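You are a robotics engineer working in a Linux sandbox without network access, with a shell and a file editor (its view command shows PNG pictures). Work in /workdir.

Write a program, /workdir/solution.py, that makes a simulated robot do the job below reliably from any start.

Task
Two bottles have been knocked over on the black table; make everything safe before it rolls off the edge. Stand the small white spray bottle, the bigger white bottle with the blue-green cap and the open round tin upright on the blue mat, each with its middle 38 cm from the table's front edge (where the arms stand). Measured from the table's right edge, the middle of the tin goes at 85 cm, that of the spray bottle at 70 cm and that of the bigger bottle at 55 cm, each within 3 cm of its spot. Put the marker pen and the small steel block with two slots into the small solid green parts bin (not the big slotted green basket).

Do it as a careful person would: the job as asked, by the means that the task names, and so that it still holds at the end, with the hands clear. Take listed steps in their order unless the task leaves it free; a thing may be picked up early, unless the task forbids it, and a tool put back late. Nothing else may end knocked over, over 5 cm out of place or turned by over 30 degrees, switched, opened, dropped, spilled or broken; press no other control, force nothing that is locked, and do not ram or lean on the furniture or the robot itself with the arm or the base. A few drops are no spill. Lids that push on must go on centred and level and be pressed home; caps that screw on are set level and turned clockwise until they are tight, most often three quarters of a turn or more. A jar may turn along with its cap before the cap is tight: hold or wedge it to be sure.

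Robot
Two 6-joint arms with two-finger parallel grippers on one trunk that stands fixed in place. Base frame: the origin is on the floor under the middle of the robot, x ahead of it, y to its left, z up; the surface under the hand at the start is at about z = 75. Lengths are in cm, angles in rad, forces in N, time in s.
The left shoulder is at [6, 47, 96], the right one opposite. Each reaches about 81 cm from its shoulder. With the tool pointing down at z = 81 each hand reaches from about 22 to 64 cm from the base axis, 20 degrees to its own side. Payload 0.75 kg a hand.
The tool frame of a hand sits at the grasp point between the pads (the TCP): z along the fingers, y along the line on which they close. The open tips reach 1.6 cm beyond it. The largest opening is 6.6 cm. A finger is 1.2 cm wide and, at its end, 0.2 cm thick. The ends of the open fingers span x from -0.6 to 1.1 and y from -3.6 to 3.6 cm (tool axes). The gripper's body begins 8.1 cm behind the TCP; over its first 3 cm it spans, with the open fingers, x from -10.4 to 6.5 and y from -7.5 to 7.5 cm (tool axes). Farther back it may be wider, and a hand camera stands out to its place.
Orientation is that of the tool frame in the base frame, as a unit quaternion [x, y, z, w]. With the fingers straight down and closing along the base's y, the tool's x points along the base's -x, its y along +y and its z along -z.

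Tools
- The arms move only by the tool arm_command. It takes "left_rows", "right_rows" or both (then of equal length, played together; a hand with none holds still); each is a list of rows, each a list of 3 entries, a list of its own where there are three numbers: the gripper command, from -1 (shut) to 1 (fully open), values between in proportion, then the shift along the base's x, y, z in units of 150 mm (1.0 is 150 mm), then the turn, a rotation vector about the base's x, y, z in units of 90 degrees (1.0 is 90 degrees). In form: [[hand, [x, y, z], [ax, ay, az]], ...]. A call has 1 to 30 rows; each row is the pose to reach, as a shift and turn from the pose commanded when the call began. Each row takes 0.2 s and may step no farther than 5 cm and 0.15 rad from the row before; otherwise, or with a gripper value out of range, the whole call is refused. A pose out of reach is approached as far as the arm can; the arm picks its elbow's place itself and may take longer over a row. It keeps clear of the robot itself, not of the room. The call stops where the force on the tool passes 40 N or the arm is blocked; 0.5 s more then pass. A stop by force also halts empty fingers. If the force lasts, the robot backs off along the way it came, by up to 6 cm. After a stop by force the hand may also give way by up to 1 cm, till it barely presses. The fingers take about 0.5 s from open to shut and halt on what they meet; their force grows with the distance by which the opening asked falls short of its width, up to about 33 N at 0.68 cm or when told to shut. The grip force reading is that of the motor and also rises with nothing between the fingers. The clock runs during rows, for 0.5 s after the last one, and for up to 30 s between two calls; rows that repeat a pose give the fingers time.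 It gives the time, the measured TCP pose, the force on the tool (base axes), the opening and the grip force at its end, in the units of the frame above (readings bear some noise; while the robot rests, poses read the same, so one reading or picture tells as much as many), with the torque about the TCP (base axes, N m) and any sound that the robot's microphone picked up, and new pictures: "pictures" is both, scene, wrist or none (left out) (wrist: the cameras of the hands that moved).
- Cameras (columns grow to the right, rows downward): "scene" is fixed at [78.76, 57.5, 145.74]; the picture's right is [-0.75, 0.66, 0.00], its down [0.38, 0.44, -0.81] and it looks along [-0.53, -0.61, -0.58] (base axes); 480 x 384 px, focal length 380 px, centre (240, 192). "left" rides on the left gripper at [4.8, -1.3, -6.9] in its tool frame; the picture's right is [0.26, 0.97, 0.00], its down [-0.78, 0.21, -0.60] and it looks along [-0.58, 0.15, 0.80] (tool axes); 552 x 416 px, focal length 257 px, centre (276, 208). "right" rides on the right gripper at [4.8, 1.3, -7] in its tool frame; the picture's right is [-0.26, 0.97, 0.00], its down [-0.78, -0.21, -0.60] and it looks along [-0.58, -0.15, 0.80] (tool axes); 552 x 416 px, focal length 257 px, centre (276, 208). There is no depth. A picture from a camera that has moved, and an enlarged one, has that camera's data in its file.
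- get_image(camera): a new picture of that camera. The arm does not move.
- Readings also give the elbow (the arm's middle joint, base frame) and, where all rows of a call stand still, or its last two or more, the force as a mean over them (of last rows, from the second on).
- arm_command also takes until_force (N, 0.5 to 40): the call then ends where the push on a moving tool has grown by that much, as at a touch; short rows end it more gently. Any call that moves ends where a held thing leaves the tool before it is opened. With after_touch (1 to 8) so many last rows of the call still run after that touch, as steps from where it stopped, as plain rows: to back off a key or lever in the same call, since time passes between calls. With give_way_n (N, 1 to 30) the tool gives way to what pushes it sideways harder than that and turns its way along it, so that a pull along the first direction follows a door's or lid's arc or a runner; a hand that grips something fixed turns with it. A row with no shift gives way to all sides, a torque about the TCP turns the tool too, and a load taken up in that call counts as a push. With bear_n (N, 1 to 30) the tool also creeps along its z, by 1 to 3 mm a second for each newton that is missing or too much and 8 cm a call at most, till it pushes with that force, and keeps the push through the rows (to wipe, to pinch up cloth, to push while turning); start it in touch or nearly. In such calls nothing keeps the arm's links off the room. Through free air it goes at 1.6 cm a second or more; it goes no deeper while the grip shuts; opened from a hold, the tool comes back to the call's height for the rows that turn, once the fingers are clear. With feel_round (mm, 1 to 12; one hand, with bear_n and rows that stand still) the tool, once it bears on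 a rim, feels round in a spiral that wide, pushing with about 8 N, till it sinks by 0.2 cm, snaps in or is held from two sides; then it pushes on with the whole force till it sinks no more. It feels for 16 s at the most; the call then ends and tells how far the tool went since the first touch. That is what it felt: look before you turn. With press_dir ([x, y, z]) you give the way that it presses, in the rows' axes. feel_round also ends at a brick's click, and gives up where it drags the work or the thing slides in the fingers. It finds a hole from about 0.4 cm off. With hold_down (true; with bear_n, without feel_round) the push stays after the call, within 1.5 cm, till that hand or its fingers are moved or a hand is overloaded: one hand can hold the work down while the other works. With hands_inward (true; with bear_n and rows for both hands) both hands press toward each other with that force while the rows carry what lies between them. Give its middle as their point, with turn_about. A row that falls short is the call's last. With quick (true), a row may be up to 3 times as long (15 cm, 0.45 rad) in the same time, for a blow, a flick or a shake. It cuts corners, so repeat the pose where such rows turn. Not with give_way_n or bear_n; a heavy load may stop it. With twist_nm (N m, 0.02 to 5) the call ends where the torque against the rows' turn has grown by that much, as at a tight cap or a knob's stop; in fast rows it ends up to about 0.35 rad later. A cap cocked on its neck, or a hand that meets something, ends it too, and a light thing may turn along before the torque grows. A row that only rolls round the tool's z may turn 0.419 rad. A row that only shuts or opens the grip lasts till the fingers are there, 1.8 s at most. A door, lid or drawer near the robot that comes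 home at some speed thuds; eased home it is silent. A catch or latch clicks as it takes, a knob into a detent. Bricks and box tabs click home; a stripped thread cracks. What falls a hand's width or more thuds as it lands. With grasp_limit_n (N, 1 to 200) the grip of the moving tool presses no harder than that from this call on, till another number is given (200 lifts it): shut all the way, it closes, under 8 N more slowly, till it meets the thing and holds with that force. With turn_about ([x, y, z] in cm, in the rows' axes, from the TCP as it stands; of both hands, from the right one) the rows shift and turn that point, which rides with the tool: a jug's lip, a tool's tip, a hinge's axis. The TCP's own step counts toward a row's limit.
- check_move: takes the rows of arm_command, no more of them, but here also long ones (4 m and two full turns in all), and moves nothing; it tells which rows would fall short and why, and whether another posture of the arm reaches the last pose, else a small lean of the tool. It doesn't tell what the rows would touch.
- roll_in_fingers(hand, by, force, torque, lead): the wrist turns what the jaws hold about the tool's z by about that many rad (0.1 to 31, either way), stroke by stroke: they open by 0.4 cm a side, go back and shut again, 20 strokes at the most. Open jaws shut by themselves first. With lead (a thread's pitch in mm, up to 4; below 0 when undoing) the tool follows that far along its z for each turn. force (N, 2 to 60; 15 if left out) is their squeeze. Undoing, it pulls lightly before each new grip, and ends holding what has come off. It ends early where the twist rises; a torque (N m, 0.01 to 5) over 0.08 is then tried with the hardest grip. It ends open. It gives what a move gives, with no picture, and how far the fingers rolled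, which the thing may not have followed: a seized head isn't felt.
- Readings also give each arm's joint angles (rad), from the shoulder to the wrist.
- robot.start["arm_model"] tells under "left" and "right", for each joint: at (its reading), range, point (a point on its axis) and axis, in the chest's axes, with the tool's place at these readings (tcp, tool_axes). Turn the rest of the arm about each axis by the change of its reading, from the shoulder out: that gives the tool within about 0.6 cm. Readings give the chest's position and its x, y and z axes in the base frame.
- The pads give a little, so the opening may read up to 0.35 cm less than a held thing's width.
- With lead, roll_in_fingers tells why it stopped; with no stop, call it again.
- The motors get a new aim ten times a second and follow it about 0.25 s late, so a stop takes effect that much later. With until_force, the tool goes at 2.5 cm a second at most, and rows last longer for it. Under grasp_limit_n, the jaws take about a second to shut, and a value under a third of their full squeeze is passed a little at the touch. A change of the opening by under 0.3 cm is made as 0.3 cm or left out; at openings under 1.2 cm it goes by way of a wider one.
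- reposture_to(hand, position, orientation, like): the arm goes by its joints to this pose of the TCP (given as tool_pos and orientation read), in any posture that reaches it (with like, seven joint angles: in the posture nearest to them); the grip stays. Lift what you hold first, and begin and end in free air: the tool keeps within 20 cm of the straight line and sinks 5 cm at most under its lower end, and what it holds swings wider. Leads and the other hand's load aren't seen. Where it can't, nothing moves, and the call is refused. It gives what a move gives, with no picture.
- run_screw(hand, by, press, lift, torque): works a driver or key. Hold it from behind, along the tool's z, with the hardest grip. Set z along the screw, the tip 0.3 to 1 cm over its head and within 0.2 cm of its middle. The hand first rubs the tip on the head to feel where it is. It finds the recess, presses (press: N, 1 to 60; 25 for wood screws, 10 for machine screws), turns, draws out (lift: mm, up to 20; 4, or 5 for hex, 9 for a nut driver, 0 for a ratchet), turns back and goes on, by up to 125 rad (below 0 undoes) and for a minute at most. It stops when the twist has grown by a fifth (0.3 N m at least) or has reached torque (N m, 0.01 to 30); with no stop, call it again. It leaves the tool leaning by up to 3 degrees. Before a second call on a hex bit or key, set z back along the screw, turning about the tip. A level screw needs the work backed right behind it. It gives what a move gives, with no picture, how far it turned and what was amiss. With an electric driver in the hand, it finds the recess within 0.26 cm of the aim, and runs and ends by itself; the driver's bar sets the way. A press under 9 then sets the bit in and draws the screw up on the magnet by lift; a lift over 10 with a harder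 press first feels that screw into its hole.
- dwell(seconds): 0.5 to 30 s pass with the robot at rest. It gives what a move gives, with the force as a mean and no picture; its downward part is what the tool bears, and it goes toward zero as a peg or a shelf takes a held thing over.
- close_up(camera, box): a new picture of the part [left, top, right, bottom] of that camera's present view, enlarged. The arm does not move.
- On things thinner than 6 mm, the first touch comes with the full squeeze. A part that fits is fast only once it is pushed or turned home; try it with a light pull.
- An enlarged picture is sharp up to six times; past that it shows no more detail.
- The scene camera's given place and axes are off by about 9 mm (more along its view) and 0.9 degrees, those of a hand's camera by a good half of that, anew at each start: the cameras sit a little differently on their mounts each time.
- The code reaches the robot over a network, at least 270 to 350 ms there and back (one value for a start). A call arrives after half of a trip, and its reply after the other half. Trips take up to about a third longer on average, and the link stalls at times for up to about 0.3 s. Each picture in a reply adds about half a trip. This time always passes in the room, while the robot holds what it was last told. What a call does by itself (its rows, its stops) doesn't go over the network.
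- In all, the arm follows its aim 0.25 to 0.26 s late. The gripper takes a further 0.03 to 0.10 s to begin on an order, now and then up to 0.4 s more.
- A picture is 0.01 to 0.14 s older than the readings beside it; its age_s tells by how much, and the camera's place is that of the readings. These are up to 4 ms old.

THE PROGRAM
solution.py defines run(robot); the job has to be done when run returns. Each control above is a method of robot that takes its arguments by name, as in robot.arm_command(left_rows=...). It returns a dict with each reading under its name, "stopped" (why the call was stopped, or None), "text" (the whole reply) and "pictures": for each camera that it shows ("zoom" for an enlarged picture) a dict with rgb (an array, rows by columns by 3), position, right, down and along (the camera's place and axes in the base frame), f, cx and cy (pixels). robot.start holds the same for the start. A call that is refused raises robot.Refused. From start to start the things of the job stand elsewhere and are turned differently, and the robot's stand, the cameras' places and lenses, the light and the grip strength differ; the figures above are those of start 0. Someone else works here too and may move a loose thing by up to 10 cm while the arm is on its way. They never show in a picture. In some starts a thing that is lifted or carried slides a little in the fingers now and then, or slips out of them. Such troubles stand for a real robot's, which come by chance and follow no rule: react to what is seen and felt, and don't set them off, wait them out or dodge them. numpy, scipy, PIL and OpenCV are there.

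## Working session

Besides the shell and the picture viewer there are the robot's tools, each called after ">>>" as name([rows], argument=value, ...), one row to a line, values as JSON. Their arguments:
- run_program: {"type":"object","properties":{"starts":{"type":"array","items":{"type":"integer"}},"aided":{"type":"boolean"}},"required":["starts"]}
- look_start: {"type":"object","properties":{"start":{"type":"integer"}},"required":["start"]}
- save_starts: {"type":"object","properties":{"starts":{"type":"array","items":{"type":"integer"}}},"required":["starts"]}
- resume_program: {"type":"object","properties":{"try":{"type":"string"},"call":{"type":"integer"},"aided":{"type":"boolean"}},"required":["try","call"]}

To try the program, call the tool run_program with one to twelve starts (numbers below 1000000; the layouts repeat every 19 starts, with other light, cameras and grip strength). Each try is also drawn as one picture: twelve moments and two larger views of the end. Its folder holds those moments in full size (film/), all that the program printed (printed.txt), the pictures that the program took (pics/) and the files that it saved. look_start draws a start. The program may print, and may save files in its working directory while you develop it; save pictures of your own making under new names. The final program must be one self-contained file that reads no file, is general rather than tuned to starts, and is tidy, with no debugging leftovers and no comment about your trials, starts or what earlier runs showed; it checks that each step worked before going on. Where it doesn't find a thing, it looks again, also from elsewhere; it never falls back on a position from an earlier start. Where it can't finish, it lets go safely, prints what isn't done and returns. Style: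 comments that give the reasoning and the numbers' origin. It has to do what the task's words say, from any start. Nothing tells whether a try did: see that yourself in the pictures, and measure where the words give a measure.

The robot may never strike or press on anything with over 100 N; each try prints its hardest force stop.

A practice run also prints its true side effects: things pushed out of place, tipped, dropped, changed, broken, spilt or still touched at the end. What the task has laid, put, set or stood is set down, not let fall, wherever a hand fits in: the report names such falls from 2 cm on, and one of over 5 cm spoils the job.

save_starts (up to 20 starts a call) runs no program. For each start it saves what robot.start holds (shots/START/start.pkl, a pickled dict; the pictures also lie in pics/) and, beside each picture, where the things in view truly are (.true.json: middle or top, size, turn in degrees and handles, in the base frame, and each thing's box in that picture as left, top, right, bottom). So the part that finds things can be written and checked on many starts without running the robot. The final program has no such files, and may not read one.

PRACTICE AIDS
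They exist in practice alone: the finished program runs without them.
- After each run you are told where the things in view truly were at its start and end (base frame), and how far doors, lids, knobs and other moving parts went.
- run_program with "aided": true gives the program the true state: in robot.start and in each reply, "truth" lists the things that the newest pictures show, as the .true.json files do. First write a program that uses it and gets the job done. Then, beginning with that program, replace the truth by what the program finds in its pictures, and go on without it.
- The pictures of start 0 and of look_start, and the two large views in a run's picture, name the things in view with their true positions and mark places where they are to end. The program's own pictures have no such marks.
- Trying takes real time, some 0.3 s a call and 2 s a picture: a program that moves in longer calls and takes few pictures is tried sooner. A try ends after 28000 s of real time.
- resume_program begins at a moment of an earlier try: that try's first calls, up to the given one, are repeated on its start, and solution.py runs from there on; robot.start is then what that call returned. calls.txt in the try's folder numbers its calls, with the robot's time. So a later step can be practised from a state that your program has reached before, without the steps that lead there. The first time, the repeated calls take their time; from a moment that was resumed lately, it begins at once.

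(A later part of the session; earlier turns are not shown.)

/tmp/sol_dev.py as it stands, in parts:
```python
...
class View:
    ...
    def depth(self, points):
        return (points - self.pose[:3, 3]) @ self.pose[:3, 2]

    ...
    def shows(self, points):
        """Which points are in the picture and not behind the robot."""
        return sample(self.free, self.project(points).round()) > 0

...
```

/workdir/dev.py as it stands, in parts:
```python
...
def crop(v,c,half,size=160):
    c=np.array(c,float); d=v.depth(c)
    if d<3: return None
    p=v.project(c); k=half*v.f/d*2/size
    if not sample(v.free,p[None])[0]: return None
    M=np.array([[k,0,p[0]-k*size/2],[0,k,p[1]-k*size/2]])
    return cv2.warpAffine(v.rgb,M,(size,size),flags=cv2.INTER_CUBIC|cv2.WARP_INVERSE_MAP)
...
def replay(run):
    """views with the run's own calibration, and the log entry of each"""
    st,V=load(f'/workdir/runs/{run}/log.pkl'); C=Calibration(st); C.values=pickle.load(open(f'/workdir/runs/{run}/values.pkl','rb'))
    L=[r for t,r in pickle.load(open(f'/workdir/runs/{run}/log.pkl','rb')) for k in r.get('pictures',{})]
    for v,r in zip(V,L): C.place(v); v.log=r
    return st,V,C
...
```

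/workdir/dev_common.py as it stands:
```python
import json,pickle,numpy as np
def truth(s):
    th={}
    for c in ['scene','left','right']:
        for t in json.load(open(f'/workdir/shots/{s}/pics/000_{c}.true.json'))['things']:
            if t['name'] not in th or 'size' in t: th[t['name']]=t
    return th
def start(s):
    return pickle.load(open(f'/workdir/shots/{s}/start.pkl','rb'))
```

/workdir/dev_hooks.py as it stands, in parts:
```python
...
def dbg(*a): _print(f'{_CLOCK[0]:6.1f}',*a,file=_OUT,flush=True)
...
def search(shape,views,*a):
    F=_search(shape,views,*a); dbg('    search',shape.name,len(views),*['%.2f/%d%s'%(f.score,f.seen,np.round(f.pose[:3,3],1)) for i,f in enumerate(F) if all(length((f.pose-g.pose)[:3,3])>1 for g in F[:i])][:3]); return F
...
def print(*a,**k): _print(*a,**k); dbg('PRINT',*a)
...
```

```bash
cd /workdir && for s in 40 46 49 50; do echo "== $s"; grep -B14 -m1 "PRINT Trouble: there is no place" runs/017_start$s/dbg.txt | grep -v "PIC" | cut -c1-130 | grep -v " fit  "; grep "MOVE marker" runs/017_start$s/dbg.txt; done; echo == 47; grep -B22 -A12 -m1 "PRINT Trouble" runs/017_start47/dbg.txt | cut -c1-130; grep -c ANCHOR runs/017_*/dbg.txt
```

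```text
== 40
 264.1       l 3 at [32.05 10.01 76.6 ] miss [-0.01 -0.06 -0.15] gap 3.9 F [-1.6, 1.3, 5.9] cmd [ 0.08 -0.02  0.28] way +++--- L [
 266.2       l 2 at [32.07  9.99 76.64] miss [ 0.   -0.08 -0.11] gap 1.58 F [-6.0, 7.3, 5.4] cmd [ 0.06 -0.    0.24] way +++--- L 
 267.8       l 3 at [32.26  9.72 80.17] miss [ 0.2  -0.27  0.02] gap 1.57 F [-1.6, 0.9, -9.5] cmd [ 0.55 -0.8   2.51] way +---++ L
 269.7       l 5 at [25.92  1.31 79.85] miss [ 0.17 -0.22  0.1 ] gap 1.57 F [-6.9, 17.0, 3.1] cmd [ 0.01 -0.45  0.62] way ++-+++ L
 270.7       l 1 at [25.67  1.43 79.6 ] miss [-0.08 -0.1  -0.15] gap 1.57 F [3.4, -4.3, 2.6] cmd [-0.04  0.05  0.41] way ++++++ L 
 270.7     fit HAND marker pen left 0.62/53 [0.12 0.01 0.3 ] 1 deg
 270.7 PRINT Trouble: there is no place to set the marker pen down.
 244.8 MOVE marker pen [32.26 10.07 75.85] lying left cost 1.5 t90 open 3.9 stop [26.    1.53 75.85]
 302.4 MOVE marker pen [25.66  1.21 75.85] lying right cost 1.1 t90 open 3.9 stop None
== 46
 256.0       l 3 at [37.15 17.87 76.65] miss [-0.25  0.09 -0.1 ] gap 3.89 F [0.2, -0.9, 6.2] cmd [ 0.11 -0.21  0.05] way ++++-- L 
 257.0       l 1 at [37.29 17.81 76.61] miss [-0.11  0.03 -0.14] gap 3.89 F [-5.8, 6.6, 4.1] cmd [ 0.53 -0.6   0.46] way ++-+-- L 
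 258.9       l 2 at [37.37 17.72 76.65] miss [-0.03 -0.06 -0.1 ] gap 1.56 F [-6.0, 6.5, 4.7] cmd [ 0.45 -0.5   0.42] way ++-+-- L 
 260.3       l 3 at [37.49 17.58 79.97] miss [ 0.12 -0.14 -0.19] gap 1.56 F [-1.1, 1.4, -8.4] cmd [ 0.73 -0.66  2.23] way +---++ L
 262.7       l 8 at [25.66  3.88 79.61] miss [-0.09 -0.02 -0.14] gap 1.56 F [-7.4, 15.8, 2.1] cmd [ 0.21 -0.57  0.56] way ++-+++ L
 262.7     fit HAND marker pen left 0.58/57 [-0.15 -0.1  -0.01] 0 deg
 262.7 PRINT Trouble: there is no place to set the marker pen down.
 235.5 MOVE marker pen [37.68 17.87 75.85] lying left cost 1.5 t90 open 3.9 stop [26.    3.9  75.85]
 292.8 MOVE marker pen [25.91  3.72 75.85] lying right cost 1.1 t90 open 3.9 stop None
== 49
 274.9       l 3 at [35.3  22.11 79.86] miss [-0.07  0.06  0.11] gap 3.89 F [2.3, -2.6, 6.0] cmd [ 0.07 -0.02  0.03] way -++--- L 
 276.9       l 3 at [35.36 22.05 76.65] miss [-0.    0.03 -0.1 ] gap 3.89 F [3.5, -3.5, 6.4] cmd [0.02 0.01 0.25] way -++--- L [ 1
 278.9       l 2 at [35.3  22.11 76.65] miss [-0.06  0.08 -0.1 ] gap 1.56 F [-6.9, 4.7, 9.1] cmd [ 0.08 -0.05  0.25] way -++--- L 
 280.3       l 3 at [35.19 22.25 79.88] miss [-0.11  0.15 -0.27] gap 1.56 F [-2.6, 1.8, -9.1] cmd [ 0.79 -0.68  1.93] way ----++ L
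 285.4       l 21 at [29.12  1.51 79.92] miss [-0.01 -0.06  0.17] gap 1.56 F [-8.7, 19.1, 1.7] cmd [ 0.09 -0.32  0.6 ] way ++-+++ 
 285.4     fit HAND marker pen left 0.63/60 [0.02 0.02 0.13] 2 deg
 285.4 PRINT Trouble: there is no place to set the marker pen down.
 234.5 MOVE marker pen [37.62 15.52 75.85] lying left cost 1.7 t90 open 3.9 stop [29.38  1.57 75.85]
 263.0 MOVE marker pen [35.11 21.68 75.85] lying left cost 1.9 t90 open 3.9 stop [29.38  1.57 75.85]
 319.7 MOVE marker pen [29.15  1.65 75.85] lying right cost 0.9 t90 open 3.9 stop None
== 50
 318.6       l 3 at [43.71  4.9  76.58] miss [ 0.06  0.06 -0.17] gap 3.88 F [5.3, -3.8, 7.7] cmd [-0.01 -0.23  0.37] way +++--- L 
 321.0       l 2 at [43.6   4.83 76.53] miss [-0.06 -0.01 -0.22] gap 1.58 F [2.5, -2.7, 5.8] cmd [ 0.1  -0.16  0.43] way +++--- L 
 323.1       l 6 at [43.56  4.77 80.29] miss [-0.04 -0.07  0.27] gap 1.58 F [-9.6, 10.7, -3.0] cmd [ 0.53 -0.61  1.92] way +---++ 
 326.7       l 14 at [31.12  8.85 79.49] miss [ 0.12  0.15 -0.26] gap 1.58 F [10.0, -13.5, -6.8] cmd [ 0.12 -0.77  2.01] way +-++-
 327.7       l 1 at [30.96  8.76 79.65] miss [-0.04  0.06 -0.1 ] gap 1.58 F [5.9, -7.9, -7.8] cmd [ 0.2  -0.76  2.01] way +-++-- L
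 327.7     fit HAND marker pen left 0.69/57 [-0.04 -0.09  0.07] 1 deg
 327.7 PRINT Trouble: there is no place to set the marker pen down.
 303.4 MOVE marker pen [43.4   4.83 75.85] lying left cost 3.7 t90 open 3.9 stop [31.    8.95 75.85]
 359.1 MOVE marker pen [30.86  8.7  75.85] lying right cost 2.6 t90 open 3.9 stop None
 460.4 MOVE marker pen [45.93 -0.02 75.85] lying right cost 3.3 t100 open 3.9 stop None
== 47
 408.4     fit  steel block scene 0.79/41 [ 0.02 -0.04  0.  ] 0 deg
 408.4     fit  parts bin scene 0.82/171 [-0.12 -0.24 -0.  ] 2 deg
 408.4 MOVE steel block [32.39 -7.32 76.  ] upright right cost 0.6 t0 open 6.2 stop None
 414.5       r 19 at [32.42 -7.28 85.92] miss [0.03 0.04 0.07] gap 2.55 F [-10.8, -17.1, -0.3] cmd [0.17 0.42 0.64] way ++-+++ L [
 416.8       r 2 at [32.46 -7.29 85.9 ] miss [0.07 0.03 0.05] gap 6.16 F [-2.3, -5.5, -1.2] cmd [0.13 0.43 0.65] way ++-+++ L [-3 
 416.8   PIC 83 approach ['right']
 416.8     fit  steel block right 0.81/62 [0.1  0.04 0.  ] 0 deg
 416.8     fit  spray bottle right 0.64/48 [0.61 0.33 0.  ] 0 deg
 416.8     fit  bigger bottle right 0.56/51 [ 0.15  0.55 -0.  ] 0 deg
 416.8     fit  tin right 0.51/36 [ 0.07  0.2  -0.  ] 0 deg
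 416.8     fit  parts bin right 0.56/9 [-0.14 -0.23  0.  ] 4 deg
 418.9       r 3 at [32.44 -7.26 83.04] miss [-0.05  0.02  0.19] gap 6.16 F [2.9, 4.2, 6.2] cmd [0.06 0.13 0.03] way ++++-- L [-3 
 418.9   PIC 84 approach ['right']
 418.9     fit  steel block right 0.83/60 [0.01 0.04 0.  ] 0 deg
 421.0       r 3 at [32.45 -7.3  79.87] miss [-0.05 -0.06  0.02] gap 6.16 F [2.0, 1.7, 5.3] cmd [0.06 0.22 0.19] way ++++-- L [-3 
 421.0   PIC 85 approach ['right']
 421.0     fit  steel block right 0.85/59 [ 0. -0.  0.] 0 deg
 423.0       r 3 at [32.55 -7.15 76.87] miss [0.05 0.1  0.02] gap 6.16 F [3.0, 4.7, 4.7] cmd [-0.02  0.07  0.2 ] way ++++-- L [-3 
 423.0   PIC 86 approach ['right']
 423.0     fit  steel block right 0.85/53 [ 0.03 -0.   -0.  ] 0 deg
 425.0       r 2 at [32.47 -7.16 76.75] miss [-0.04  0.09 -0.1 ] gap 3.95 F [3.5, 6.2, 7.5] cmd [0.06 0.09 0.32] way ++++-- L [-3 
 426.4       r 3 at [32.49 -6.97 80.42] miss [0.02 0.19 0.16] gap 3.0 F [-3.2, -3.0, -9.1] cmd [0.57 0.84 2.59] way +--++- L [-3 -
 426.4 PRINT Trouble: the fingers are 3.0 cm apart, which does not fit the steel block.
 428.1       r 2 at [32.62 -7.01 80.56] miss [0.15 0.15 0.31] gap 6.16 F [0.2, -0.2, -7.0] cmd [0.44 0.87 2.45] way +--++- L [-3 -
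 430.5       r 8 at [32.67 -7.01 89.86] miss [0.04 0.08 0.29] gap 6.16 F [-2.7, -2.2, -9.4] cmd [0.36 0.4  2.51] way ---++- L [ 0 
 430.5   PIC 87 watch ['zoom']
 430.5     fit  spray bottle scene 0.84/45 [-0.1  -0.05 -0.  ] 0 deg
 430.5     fit  bigger bottle scene 0.79/65 [ 0.35  0.53 -0.  ] 0 deg
 430.5     fit  tin scene 0.72/89 [0.03 0.03 0.  ] 0 deg
 430.5     fit  parts bin scene 0.84/139 [-0.14 -0.21 -0.  ] 1 deg
 433.2       r 5 at [ 28.21  -9.34 102.31] miss [ 0.2  -0.14  0.31] gap 6.16 F [0.0, -1.5, -9.4] cmd [-0.2   0.04  2.14] way +---+
 434.4       r 2 at [ 28.12  -9.31 102.4 ] miss [ 0.11 -0.11  0.4 ] gap 6.55 F [-1.0, -0.7, -8.4] cmd [-0.1   0.01  2.05] way +---
 434.4   PIC 88 locate ['right']
 434.4   PIC 89 locate ['zoom']
 437.5       r 6 at [ 26.37 -16.44 100.25] miss [ 0.13 -0.05  0.4 ] gap 6.55 F [7.4, 12.7, 5.0] cmd [-0.05 -0.12  0.92] way --+---
runs/017_start38/dbg.txt:2
runs/017_start40/dbg.txt:2
runs/017_start42/dbg.txt:2
runs/017_start43/dbg.txt:2
runs/017_start44/dbg.txt:2
runs/017_start45/dbg.txt:2
runs/017_start46/dbg.txt:2
runs/017_start47/dbg.txt:2
runs/017_start48/dbg.txt:2
runs/017_start49/dbg.txt:2
runs/017_start50/dbg.txt:2
runs/017_start51/dbg.txt:3
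```

View /workdir/runs/017_start47/film.png

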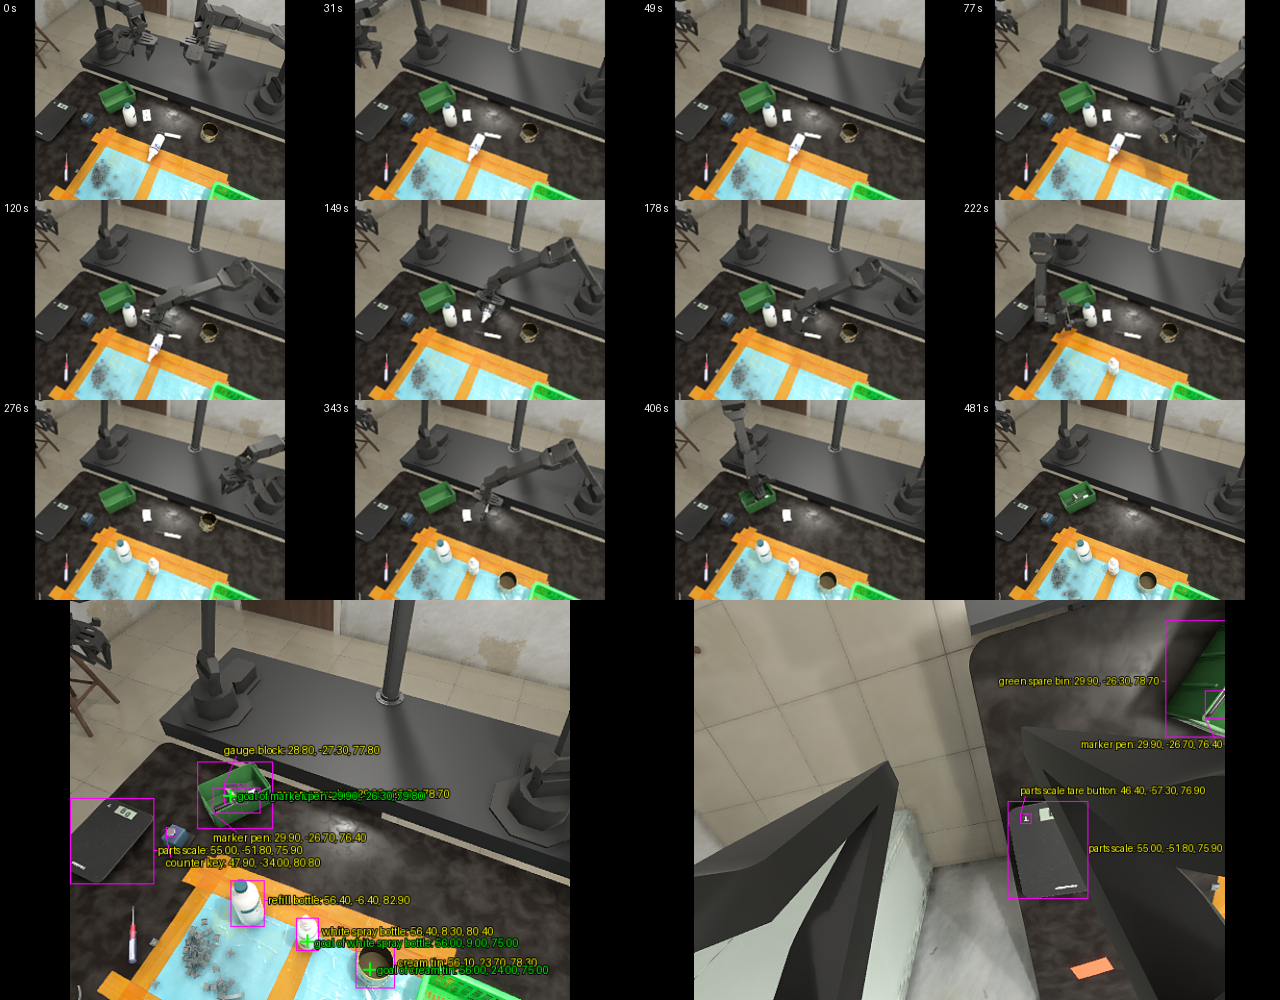

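```bash
cd /workdir && sed -n '/359.1 MOVE/,/460.4 MOVE/p' runs/017_start50/dbg.txt | cut -c1-100 | awk '/PIC/{printf "%s ",$3;next}{print}' | tail -62; echo == 51;  grep -B8 -A28 -m1 "PRINT Trouble" runs/017_start51/dbg.txt | grep -v PIC| cut -c1-120; grep MOVE runs/017_start51/dbg.txt
```

```text
 389.7       r 6 at [31.04  5.52 80.17] miss [ 0.01 -0.07 -0.15] gap 1.58 F [12.3, 25.4, -2.6] cmd [
 394.6       r 20 at [ 33.81 -32.48  86.95] miss [0.35 0.28 0.3 ] gap 1.58 F [11.7, 7.4, -2.0] cmd [
 395.6       r 1 at [ 33.56 -32.82  86.73] miss [ 0.1  -0.06  0.08] gap 1.58 F [12.1, 7.0, -3.0] cmd
84 85  395.6     fit HAND marker pen right 0.75/35 [0.11 0.06 0.18] 1 deg
 395.6     fit  parts bin right 0.88/57 [ 0.17 -0.08 -0.  ] 3 deg
 395.6     fit  steel block scene 0.86/52 [-0.14 -0.06  0.  ] 0 deg
 395.6     fit  parts bin scene 0.72/193 [-0.57  0.55 -0.  ] 3 deg
 395.6 LOWER
 398.2       r 1 at [ 33.38 -33.11  86.74] miss [-0.02 -0.19  0.06] gap 1.58 F [2.1, 0.7, -8.5] cmd 
 399.8       r 4 at [ 33.37 -33.05  82.72] miss [-0.03 -0.13  0.04] gap 1.58 F [2.8, 2.6, 6.2] cmd [
86  399.8     fit  parts bin right 0.65/45 [0.06 3.1  0.  ] 4 deg
87  399.8     fit  parts bin scene 0.68/167 [-0.62  0.56 -0.  ] 2 deg
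 399.8 PRINT The parts bin is not where it was.
 399.8 PRINT Trouble: the bin has been moved.
 402.2       r 3 at [ 32.99 -33.3   85.6 ] miss [-0.38 -0.25 -0.13] gap 1.58 F [-2.3, -0.6, -9.9] cm
 410.3       r 31 at [30.98  5.3  79.51] miss [ 0.06 -0.3  -0.28] gap 1.58 F [-7.9, -16.7, 2.5] cmd 
 411.3       r 1 at [30.95  5.5  79.54] miss [ 0.03 -0.1  -0.25] gap 1.58 F [-13.9, -31.0, 1.8] cmd 
 413.0       r 4 at [30.85  5.56 79.59] miss [-0.07 -0.04 -0.2 ] gap 1.58 F [3.8, 8.0, -2.6] cmd [0.
88 89  413.0     fit HAND marker pen right 0.65/36 [ 0.07  0.02 -0.31] 5 deg
 413.0     fit  bigger bottle scene 0.63/11 [-0.   -0.04 -0.  ] 0 deg
 413.0     fit  steel block scene 0.87/52 [-0.13 -0.06  0.  ] 0 deg
 413.0     search parts bin 2 0.23/64[ 34.  -23.1  78.7] 0.18/50[ 29.1 -23.7  78.8] 0.11/56[ 28.  -2
 427.9       r 57 at [42.82 -0.12 80.15] miss [ 0.27 -0.18  0.35] gap 1.58 F [-8.6, -10.2, 2.8] cmd 
 429.0       r 1 at [42.61 -0.1  79.58] miss [ 0.07 -0.15 -0.22] gap 1.58 F [-19.2, -28.2, 1.3] cmd 
 430.0       r 1 at [42.52  0.08 79.79] miss [-0.02  0.02 -0.01] gap 1.58 F [-19.5, -27.7, 1.0] cmd 
90 91  430.0     fit HAND marker pen right 0.70/72 [ 0.07 -0.11 -0.65] 9 deg
 430.0     fit  spray bottle scene 0.75/33 [ 0.02 -0.06 -0.  ] 0 deg
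 430.0     fit  bigger bottle scene 0.73/71 [ 0.05 -0.13 -0.  ] 0 deg
 430.0     fit  tin scene 0.61/25 [ 0.03 -0.04 -0.  ] 0 deg
 430.0     fit  steel block scene 0.88/52 [-0.13 -0.05  0.  ] 0 deg
 430.0     search parts bin 2 0.29/89[ 33.9 -24.6  78.8] 0.26/97[ 32.8 -22.6  78.8] 0.08/72[ 35.5 -2
 436.3       r 18 at [42.08  0.09 80.04] miss [-0.17 -0.05  0.17] gap 1.58 F [0.4, -0.5, 4.1] cmd [0
92 93  436.3     fit HAND marker pen right 0.71/72 [-0.15 -0.06 -0.34] 3 deg
 436.3     fit  spray bottle scene 0.78/27 [ 0.01 -0.11 -0.  ] 0 deg
 436.3     fit  bigger bottle scene 0.73/71 [ 0.06 -0.14 -0.  ] 0 deg
 436.3     fit  tin scene 0.57/24 [ 0.02 -0.03 -0.  ] 0 deg
 436.3     fit  steel block scene 0.87/52 [-0.13 -0.05  0.  ] 0 deg
 436.3     search parts bin 2 0.34/81[ 34.2 -25.3  78.8] 0.31/86[ 33.7 -24.3  78.8] 0.28/102[ 32.1 -
 436.3 LOWER
 439.6       r 4 at [42.13  0.11 80.33] miss [-0.2  -0.09  0.33] gap 1.58 F [6.4, 8.1, 0.0] cmd [0.2
 440.9       r 2 at [42.05  0.13 78.19] miss [-0.28 -0.07 -0.01] gap 1.58 F [-2.4, -4.2, 3.9] cmd [0
 442.0       r 1 at [42.01 -0.02 77.56] miss [-0.33 -0.22 -0.12] gap 1.58 F [-7.6, -12.1, 3.8] cmd [
 443.0       r 1 at [42.05 -0.03 77.07] miss [-0.28 -0.23 -0.09] gap 1.58 F [-8.1, -12.9, 6.3] cmd [
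 444.0       r 1 at [42.07 -0.05 76.82] miss [-0.26 -0.25  0.18] gap 1.58 F [-12.8, -19.6, 10.0] cmd
 445.0       r 1 at [42.2   0.11 76.8 ] miss [-0.13 -0.09  0.68] gap 1.58 F [-11.6, -19.8, 12.2] cmd
 446.0       r 1 at [42.26  0.15 76.87] miss [0.06 0.04 0.07] gap 1.58 F [3.4, 3.4, 6.1] cmd [-0.18 
 446.0 TOUCH at [-0.07 -0.05 -0.13]
 447.9       r 2 at [42.22  0.1  76.75] miss [ 0.02 -0.01 -0.05] gap 3.88 F [8.2, 14.3, -1.4] cmd [-
 450.9       r 11 at [39.57 -0.   85.3 ] miss [-0.02 -0.   -0.06] gap 3.88 F [8.1, 12.8, 1.1] cmd [0
94  450.9     fit  marker pen right 0.73/53 [-0.01  0.07  0.  ] 1 deg
 450.9 NOTE marker pen [45.93 -0.02 75.85] lying placed False None
95  450.9     fit  spray bottle scene 0.73/45 [ 0.   -0.09 -0.  ] 0 deg
 450.9     fit  bigger bottle scene 0.68/81 [ 0.04 -0.1  -0.  ] 0 deg
 450.9     fit  tin scene 0.71/78 [ 0.02  0.05 -0.  ] 0 deg
 450.9     fit  marker pen scene 0.75/66 [-0.04 -0.01  0.  ] 5 deg
 450.9     fit  steel block scene 0.87/52 [-0.13 -0.03  0.  ] 0 deg
 455.8       r 14 at [ 38.27 -32.05 101.99] miss [ 0.19  0.32 -0.01] gap 3.88 F [14.2, 6.7, 2.7] cmd
 457.6       r 2 at [ 38.22 -32.18 102.04] miss [0.14 0.19 0.04] gap 6.57 F [-1.4, -0.6, -0.2] cmd [
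96 97  460.4       r 5 at [ 30.5  -37.72 101.18] miss [-0.29 -0.08  0.03] gap 6.57 F [9.3, 4.2, 5.1] cmd [
98 99  460.4     search parts bin 4 0.75/848[ 33.2 -29.7  78.8]
 460.4 NOTE parts bin [ 33.21 -29.68  78.75] upright placed False None
 460.4 MOVE marker pen [45.93 -0.02 75.85] lying right cost 3.3 t100 open 3.9 stop None
== 51
 197.9       l 3 at [41.17 31.09 81.22] miss [-0.02  0.16 -0.08] gap 6.6 F [4.0, 1.4, 4.9] cmd [ 0.05 -0.24  0.08] way +
 197.9     fit  spray bottle left 0.54/52 [-0.03  0.03 -0.  ] 0 deg
 200.3       l 2 at [41.14 31.09 81.2 ] miss [-0.05  0.15 -0.1 ] gap 4.2 F [-2.0, 1.3, 6.7] cmd [ 0.09 -0.24  0.1 ] way 
 202.0       l 3 at [41.01 31.32 84.17] miss [-0.14  0.23 -0.53] gap 4.2 F [6.9, -1.9, -10.2] cmd [ 0.41 -0.15  1.6 ] wa
 204.4 STOPPED stopped in row 5 (left hand): the held thing left the tool; the commanded pose is now the measured one
 204.4 TEXT arm_command ['stopped in row 5 (left hand): the held thing left the tool; the commanded pose is now the meas
 204.4       l 11 at [49.5  32.29 87.02] miss [0. 0. 0.] gap 2.55 F [1.5, 0.0, 0.3] cmd None way -+-+-+ L [0 0 0 0 0 0]
 204.4 PRINT Trouble: the left arm stopped: stopped in row 5 (left hand): the held thing left the tool; the commanded po
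 205.4 ANCHOR
 206.9       l 2 at [49.42 32.31 86.95] miss [-0.08  0.02 -0.07] gap 6.54 F [-1.9, 0.5, -1.6] cmd [ 0.49 -0.02  1.07] wa
 209.3       l 8 at [47.62 39.67 91.51] miss [ 0.05 -0.06 -0.2 ] gap 6.54 F [-2.7, -2.4, -10.2] cmd [0.46 0.28 1.87] way
 209.3     fit  bigger bottle scene 0.71/55 [-0.06  0.15  0.  ] 0 deg
 209.3     fit  tin scene 0.67/26 [-0.12  0.17  0.  ] 0 deg
 209.3     fit  marker pen scene 0.51/22 [-0.02 -0.01 -0.  ] 1 deg
 209.3     fit  steel block scene 0.75/37 [-0.05 -0.02  0.  ] 0 deg
 209.3     fit  parts bin scene 0.78/101 [-0.12 -0.09  0.  ] 0 deg
 213.4       l 13 at [ 46.92  37.76 101.74] miss [-0.12  0.07 -0.06] gap 6.54 F [0.4, 0.0, -6.6] cmd [ 0.29 -0.2   2.11]
 216.2       l 5 at [39.31 41.   98.61] miss [ 0.06 -0.03 -0.04] gap 6.54 F [11.4, -2.8, 3.1] cmd [-0.08  0.1   0.93] wa
 216.2     search spray bottle 4 0.90/225[46.9 31.5 81.9] 0.52/270[46.  36.7 77.2] 0.44/272[46.9 31.6 77.2]
 216.2 NOTE spray bottle [46.89 31.54 81.9 ] upright placed False [60.29 34.1 ]
 216.2 MOVE spray bottle [46.89 31.54 81.9 ] upright left cost 0.3 t60 open 6.6 stop None
 222.5       l 11 at [44.9  39.34 85.68] miss [ 0.03  0.27 -0.12] gap 6.54 F [-11.3, -3.4, 4.2] cmd [ 0.52 -0.11  0.54] 
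 223.7       l 2 at [44.93 39.31 85.6 ] miss [ 0.05  0.24 -0.2 ] gap 6.54 F [-11.1, -4.0, 4.3] cmd [ 0.5  -0.07  0.63] w
 224.7       l 1 at [44.95 39.15 85.66] miss [ 0.07  0.08 -0.14] gap 6.54 F [-3.1, -0.7, -6.6] cmd [ 0.69 -0.11  1.63] w
 224.7     fit  spray bottle left 0.64/69 [0.09 0.14 0.  ] 0 deg
 224.7     fit  bigger bottle left 0.61/67 [ 0.16 -0.38 -0.  ] 0 deg
 224.7     fit  marker pen left 0.73/43 [0.23 0.48 0.  ] 1 deg
 224.7     fit  parts bin left 0.76/170 [ 0.22  0.21 -0.  ] 3 deg
 226.8       l 3 at [45.8  36.77 84.44] miss [0.16 0.07 0.14] gap 6.54 F [-10.5, -0.4, 6.3] cmd [ 0.47 -0.06  0.28] way 
 181.1 MOVE spray bottle [41.13 30.81 81.9 ] upright left cost 0.4 t60 open 6.6 stop None
 216.2 MOVE spray bottle [46.89 31.54 81.9 ] upright left cost 0.3 t60 open 6.6 stop None
 250.7 MOVE bigger bottle [43.35 11.95 83.1 ] upright left cost 0.4 t60 open 6.6 stop None
 291.4 MOVE tin [38.23 54.07 78.3 ] upright left cost 0.5 t0 open 2.5 stop None
 326.2 MOVE marker pen [38.69 14.12 75.85] lying left cost 1.7 t90 open 3.9 stop [30.62 -0.5  75.85]
 371.9 MOVE marker pen [30.46 -0.57 75.85] lying right cost 0.8 t90 open 3.9 stop None
 421.4 MOVE steel block [29.6  13.57 76.  ] upright left cost 1.1 t0 open 6.2 stop [30.62 -0.5  76.  ]
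 462.1 MOVE steel block [30.48 -0.54 76.  ] upright right cost 0.6 t0 open 6.2 stop None
```

```bash
cd /workdir && grep "search\|NOTE" runs/017_start51/dbg.txt | head -16 | cut -c1-170; for s in 38 40 42 43 44 45 46 47 48 49 50; do grep -m6 "search" runs/017_start$s/dbg.txt | awk -v s=$s 'BEGIN{printf "%s: ",s}{match($0,/[0-9]\.[0-9][0-9]\/[0-9]+/); printf "%s ",substr($0,RSTART,RLENGTH)}END{print ""}'; done; grep "END" runs/017_*/dbg.txt | cut -c1-60
```

```text
  81.7     search spray bottle 22 0.90/360[41.1 30.8 81.9] 0.38/455[32.4 15.5 77.2] 0.37/421[40.2 35.5 77.2]
  81.7     search bigger bottle 22 0.81/450[43.4 11.9 83.1] 0.35/500[42.1 16.8 77.9] 0.34/546[42.5 15.1 77.9]
  81.7     search tin 22 0.82/467[38.2 54.1 78.3] 0.27/302[53.8 22.9 78.6] 0.23/305[52.8 40.1 78.6]
  81.7     search marker pen 22 0.57/442[38.7 14.1 75.9] 0.49/435[40.3 17.8 75.9] 0.46/302[76.9 -1.5 75.9]
  81.7     search steel block 22 0.87/310[29.6 13.6 76. ] 0.55/321[ 50.4 -26.4  76. ] 0.37/307[27.5 13.9 76. ]
  81.7     search parts bin 22 0.76/1159[ 29.3 -21.   78.8] 0.55/1208[ 29.7 -22.3  78.8] 0.51/611[62.5 67.1 78.8]
  81.7 NOTE spray bottle [41.13 30.81 81.9 ] upright placed False [60.29 34.1 ]
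  81.7 NOTE steel block [29.6  13.57 76.  ] upright placed False None
  81.7 NOTE tin [38.23 54.07 78.3 ] upright placed False [60.14 49.1 ]
  81.7 NOTE bigger bottle [43.35 11.95 83.1 ] upright placed False [60.44 19.11]
  81.7 NOTE parts bin [ 29.31 -20.97  78.75] upright placed False None
  81.7     search marker pen 22 0.44/249[ 29.2 -12.7  76.5] 0.41/220[ 25.8 -13.6  76.5] 0.38/269[ 24.3 -14.2  76.7]
 181.1     search marker pen 19 0.68/334[38.7 14.1 75.9] 0.61/285[40.4 17.7 75.9] 0.53/245[76.  -2.  75.8]
 181.1 NOTE marker pen [38.69 14.12 75.85] lying placed False None
 216.2     search spray bottle 4 0.90/225[46.9 31.5 81.9] 0.52/270[46.  36.7 77.2] 0.44/272[46.9 31.6 77.2]
 216.2 NOTE spray bottle [46.89 31.54 81.9 ] upright placed False [60.29 34.1 ]
38: 0.89/548 0.85/486 0.86/682 0.71/539 0.86/385 0.75/1455 
40: 0.84/376 0.88/420 0.87/630 0.67/456 0.89/403 0.80/1272 
42: 0.89/355 0.83/448 0.82/638 0.74/453 0.85/407 0.74/1421 
43: 0.88/370 0.80/422 0.85/610 0.76/486 0.84/339 0.76/1316 
44: 0.87/356 0.90/624 0.84/528 0.68/454 0.93/366 0.80/1204 
45: 0.80/301 0.90/410 0.85/605 0.62/521 0.87/419 0.76/1425 
46: 0.87/341 0.89/436 0.84/570 0.75/455 0.84/389 0.80/1476 
47: 0.90/551 0.90/496 0.84/615 0.70/435 0.82/384 0.79/1328 
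48: 0.88/461 0.85/430 0.87/540 0.68/440 0.88/401 0.71/1310 
49: 0.90/330 0.88/486 0.85/604 0.73/452 0.84/412 0.76/1347 
50: 0.86/362 0.84/475 0.83/650 0.62/510 0.84/325 0.75/1349 
runs/017_start38/dbg.txt: 374.4 END cpu 35.959558588
runs/017_start40/dbg.txt: 404.7 END cpu 41.24159403
runs/017_start42/dbg.txt: 398.2 END cpu 38.241977965
runs/017_start43/dbg.txt: 332.0 END cpu 31.836362110000003
runs/017_start44/dbg.txt: 342.4 END cpu 32.924599042000004
runs/017_start45/dbg.txt: 336.0 END cpu 32.236193464
runs/017_start46/dbg.txt: 396.3 END cpu 37.174412595
runs/017_start47/dbg.txt: 480.4 END cpu 44.415720756000006
runs/017_start48/dbg.txt: 340.3 END cpu 32.140198219
runs/017_start49/dbg.txt: 413.4 END cpu 39.798868489
runs/017_start50/dbg.txt: 548.2 END cpu 48.800860363
runs/017_start51/dbg.txt: 521.5 END cpu 40.400997036999996
```

```bash
cd /workdir && cat t20.py | head -30; python - <<'E'
import re,glob,numpy as np,collections
out=collections.defaultdict(list)
for f in sorted(glob.glob('runs/01[1-9]*/dbg.txt')):
    for l in open(f):
        m=re.search(r'search (.*?) (\d+) (\d\.\d\d/.*)',l)
        if m and int(m[2])>=19:
            S=[(float(a),np.array(b.split(),float)) for a,b in re.findall(r'(\d\.\d\d)/\d+\[(.*?)\]',m[3])]
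            for s,p in S[1:]:
                if np.linalg.norm(p-S[0][1])>9: out[m[1]].append((s,p[:2].round().tolist()))
for k,v in out.items(): print(k,sorted(v,reverse=True)[:8])
E
```

```text
from dev import *
class R: pass
for run in sys.argv[1:] or RUNS:
    st,V,C=calibrated(run); S=[v for v in V if v.tag in('start','survey','zoom')]; T=alltruth(sno(run))
    r=R(); r.start=st; j=Job(r); j.planner.table=measure_table(S); j.eyes.find(list(j.things.values()),S); o=[]
    for sh,t in j.things.items():
        P=true_pose(sh,T)
        o.append('none' if t.pose is None else '%.1f/%.0f'%(length((t.pose-P)[:3,3]),0 if sh.round and P[2,2]>.7 else (yaw_of(t.pose)-yaw_of(P)+90)%(180 if sh is BLOCK else 360)-90))
    print(run.ljust(12),*o,len(find_clutter(S,j.planner.table,j.things[BIN].pose)))
bigger bottle [(0.43, [36.0, 2.0]), (0.4, [38.0, 12.0]), (0.39, [48.0, 11.0]), (0.37, [36.0, -0.0]), (0.36, [40.0, 13.0]), (0.35, [41.0, 4.0]), (0.35, [37.0, 6.0]), (0.35, [19.0, -9.0])]
tin [(0.39, [81.0, 31.0]), (0.39, [49.0, -1.0]), (0.35, [83.0, 28.0]), (0.35, [50.0, -5.0]), (0.32, [81.0, 24.0]), (0.32, [81.0, 24.0]), (0.32, [50.0, 4.0]), (0.27, [54.0, 23.0])]
marker pen [(0.54, [73.0, -23.0]), (0.54, [72.0, -33.0]), (0.54, [72.0, -33.0]), (0.53, [76.0, -2.0]), (0.53, [73.0, -23.0]), (0.52, [73.0, -30.0]), (0.51, [73.0, -29.0]), (0.51, [72.0, -28.0])]
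steel block [(0.6, [46.0, -46.0]), (0.57, [46.0, -47.0]), (0.56, [45.0, -52.0]), (0.56, [41.0, -51.0]), (0.55, [50.0, -26.0]), (0.55, [50.0, -52.0]), (0.55, [41.0, -51.0]), (0.54, [41.0, -52.0])]
parts bin [(0.56, [59.0, 42.0]), (0.55, [58.0, 42.0]), (0.54, [64.0, 42.0]), (0.52, [55.0, 38.0]), (0.51, [62.0, 67.0]), (0.51, [56.0, 39.0]), (0.5, [61.0, 39.0]), (0.5, [55.0, 38.0])]
spray bottle [(0.54, [37.0, -7.0]), (0.53, [31.0, -13.0]), (0.48, [32.0, -10.0]), (0.46, [37.0, -0.0]), (0.45, [51.0, -10.0]), (0.45, [31.0, -6.0]), (0.44, [40.0, 0.0]), (0.42, [38.0, -13.0])]
```

```bash
cd /workdir && for f in runs/01[127]*/dbg.txt; do echo -n "$(basename $(dirname $f)): "; grep "search \(marker pen\|steel block\) 1 " $f | awk '{printf "%s %s  ",$3,$6}' | sed 's/\[[^ ]* / /g'; echo; done; grep -h "search.* [2-9] " runs/017*/dbg.txt | cut -c1-140 | grep -v "parts bin 2"
```

```text
011_start38: marker 0.86/64  steel 0.80/62  steel 0.81/62  
011_start39: marker 0.79/59  steel 0.80/63  steel 0.79/63  
011_start41: marker 0.83/64  steel 0.77/46  steel 0.74/52  
012_start41: marker 0.84/61  steel 0.89/60  steel 0.88/60  
017_start38: marker 0.87/61  steel 0.77/62  steel 0.79/61  
017_start40: marker 0.82/52  steel 0.71/55  steel 0.73/55  
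017_start42: marker 0.77/51  steel 0.58/61  steel 0.60/53  
017_start43: marker 0.80/61  steel 0.58/59  steel 0.75/53  
017_start44: marker 0.84/47  steel 0.75/62  steel 0.79/57  
017_start45: marker 0.75/66  steel 0.71/54  steel 0.70/55  
017_start46: marker 0.81/52  steel 0.77/45  steel 0.76/52  
017_start47: marker 0.82/54  steel 0.81/54  steel 0.81/55  
017_start48: marker 0.81/51  steel 0.85/63  steel 0.85/63  
017_start49: marker 0.83/55  steel 0.62/55  steel 0.63/53  
017_start50: marker 0.81/44  steel 0.66/53  steel 0.50/61  
017_start51: marker 0.86/63  steel 0.74/53  steel 0.75/53  
 131.0     search marker pen 4 0.74/230[32.3 10.1 75.8] 0.61/208[28.4 11.2 75.8] 0.29/108[35.8 -4.  75.8]
 302.4     search marker pen 4 0.75/267[25.7  1.2 75.8] 0.69/225[21.7  1.2 75.8] 0.26/99[38.1 -0.6 75.8]
 222.5     search tin 4 0.84/392[32.3 25.4 78.3] 0.36/110[50.3 26.2 78.7] 0.21/98[51.1 27.4 78.7]
 292.8     search marker pen 4 0.75/261[25.9  3.7 75.9] 0.65/227[21.9  3.8 75.9] 0.60/224[ 17.5 -16.   75.8]
 280.8     search tin 4 0.85/396[24.1 23.  78.3] 0.19/72[45.5 37.1 78.6] 0.18/92[46.8 35.2 78.6]
 437.5     search steel block 4 0.84/228[32.  -7.5 76. ] 0.62/58[ 17.2 -22.1  76. ] 0.51/72[ 19.3 -22.5  76. ]
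 263.0     search marker pen 4 0.76/274[35.1 21.7 75.8] 0.69/241[36.7 25.4 75.8] 0.66/139[18.1 26.6 75.8]
 319.7     search marker pen 4 0.75/268[29.1  1.7 75.9] 0.60/275[24.9  1.6 75.9] 0.60/156[18.  19.  75.8]
 270.7     search marker pen 4 0.72/271[43.4  4.8 75.9] 0.59/256[47.4  5.2 75.9] 0.29/70[59.7  3.7 75.8]
 359.1     search marker pen 4 0.72/239[30.9  8.7 75.9] 0.71/193[30.8  4.7 75.9] 0.32/151[22.5 -9.2 75.8]
 460.4     search parts bin 4 0.75/848[ 33.2 -29.7  78.8]
 216.2     search spray bottle 4 0.90/225[46.9 31.5 81.9] 0.52/270[46.  36.7 77.2] 0.44/272[46.9 31.6 77.2]
```

```bash
cd /workdir && python - <<'E'
from dev import *
ims=[]
for run,pts in (('017_start51',[(38.7,14.1),(76.9,-1.5)]),('017_start45',[(40.4,1.9)]),('017_start42',[(72,-28)])):
    st,V,C=replay(run); S=[v for v in V if v.tag in('start','survey','zoom')]
    for p in pts:
        c=np.array([*p,75.85]); W=sorted([v for v in S if v.shows(c[None])[0]],key=lambda v:v.depth(c)/v.f)[:8]
        row=[crop(v,c,9,190) for v in W]; row=[r for r in row if r is not None]; row+=[row[0]*0]*(8-len(row)); ims.append(np.hstack(row))
cv2.imwrite('view/a.png',np.vstack(ims)[:,:,::-1])
E
```

```text
(no output)
```

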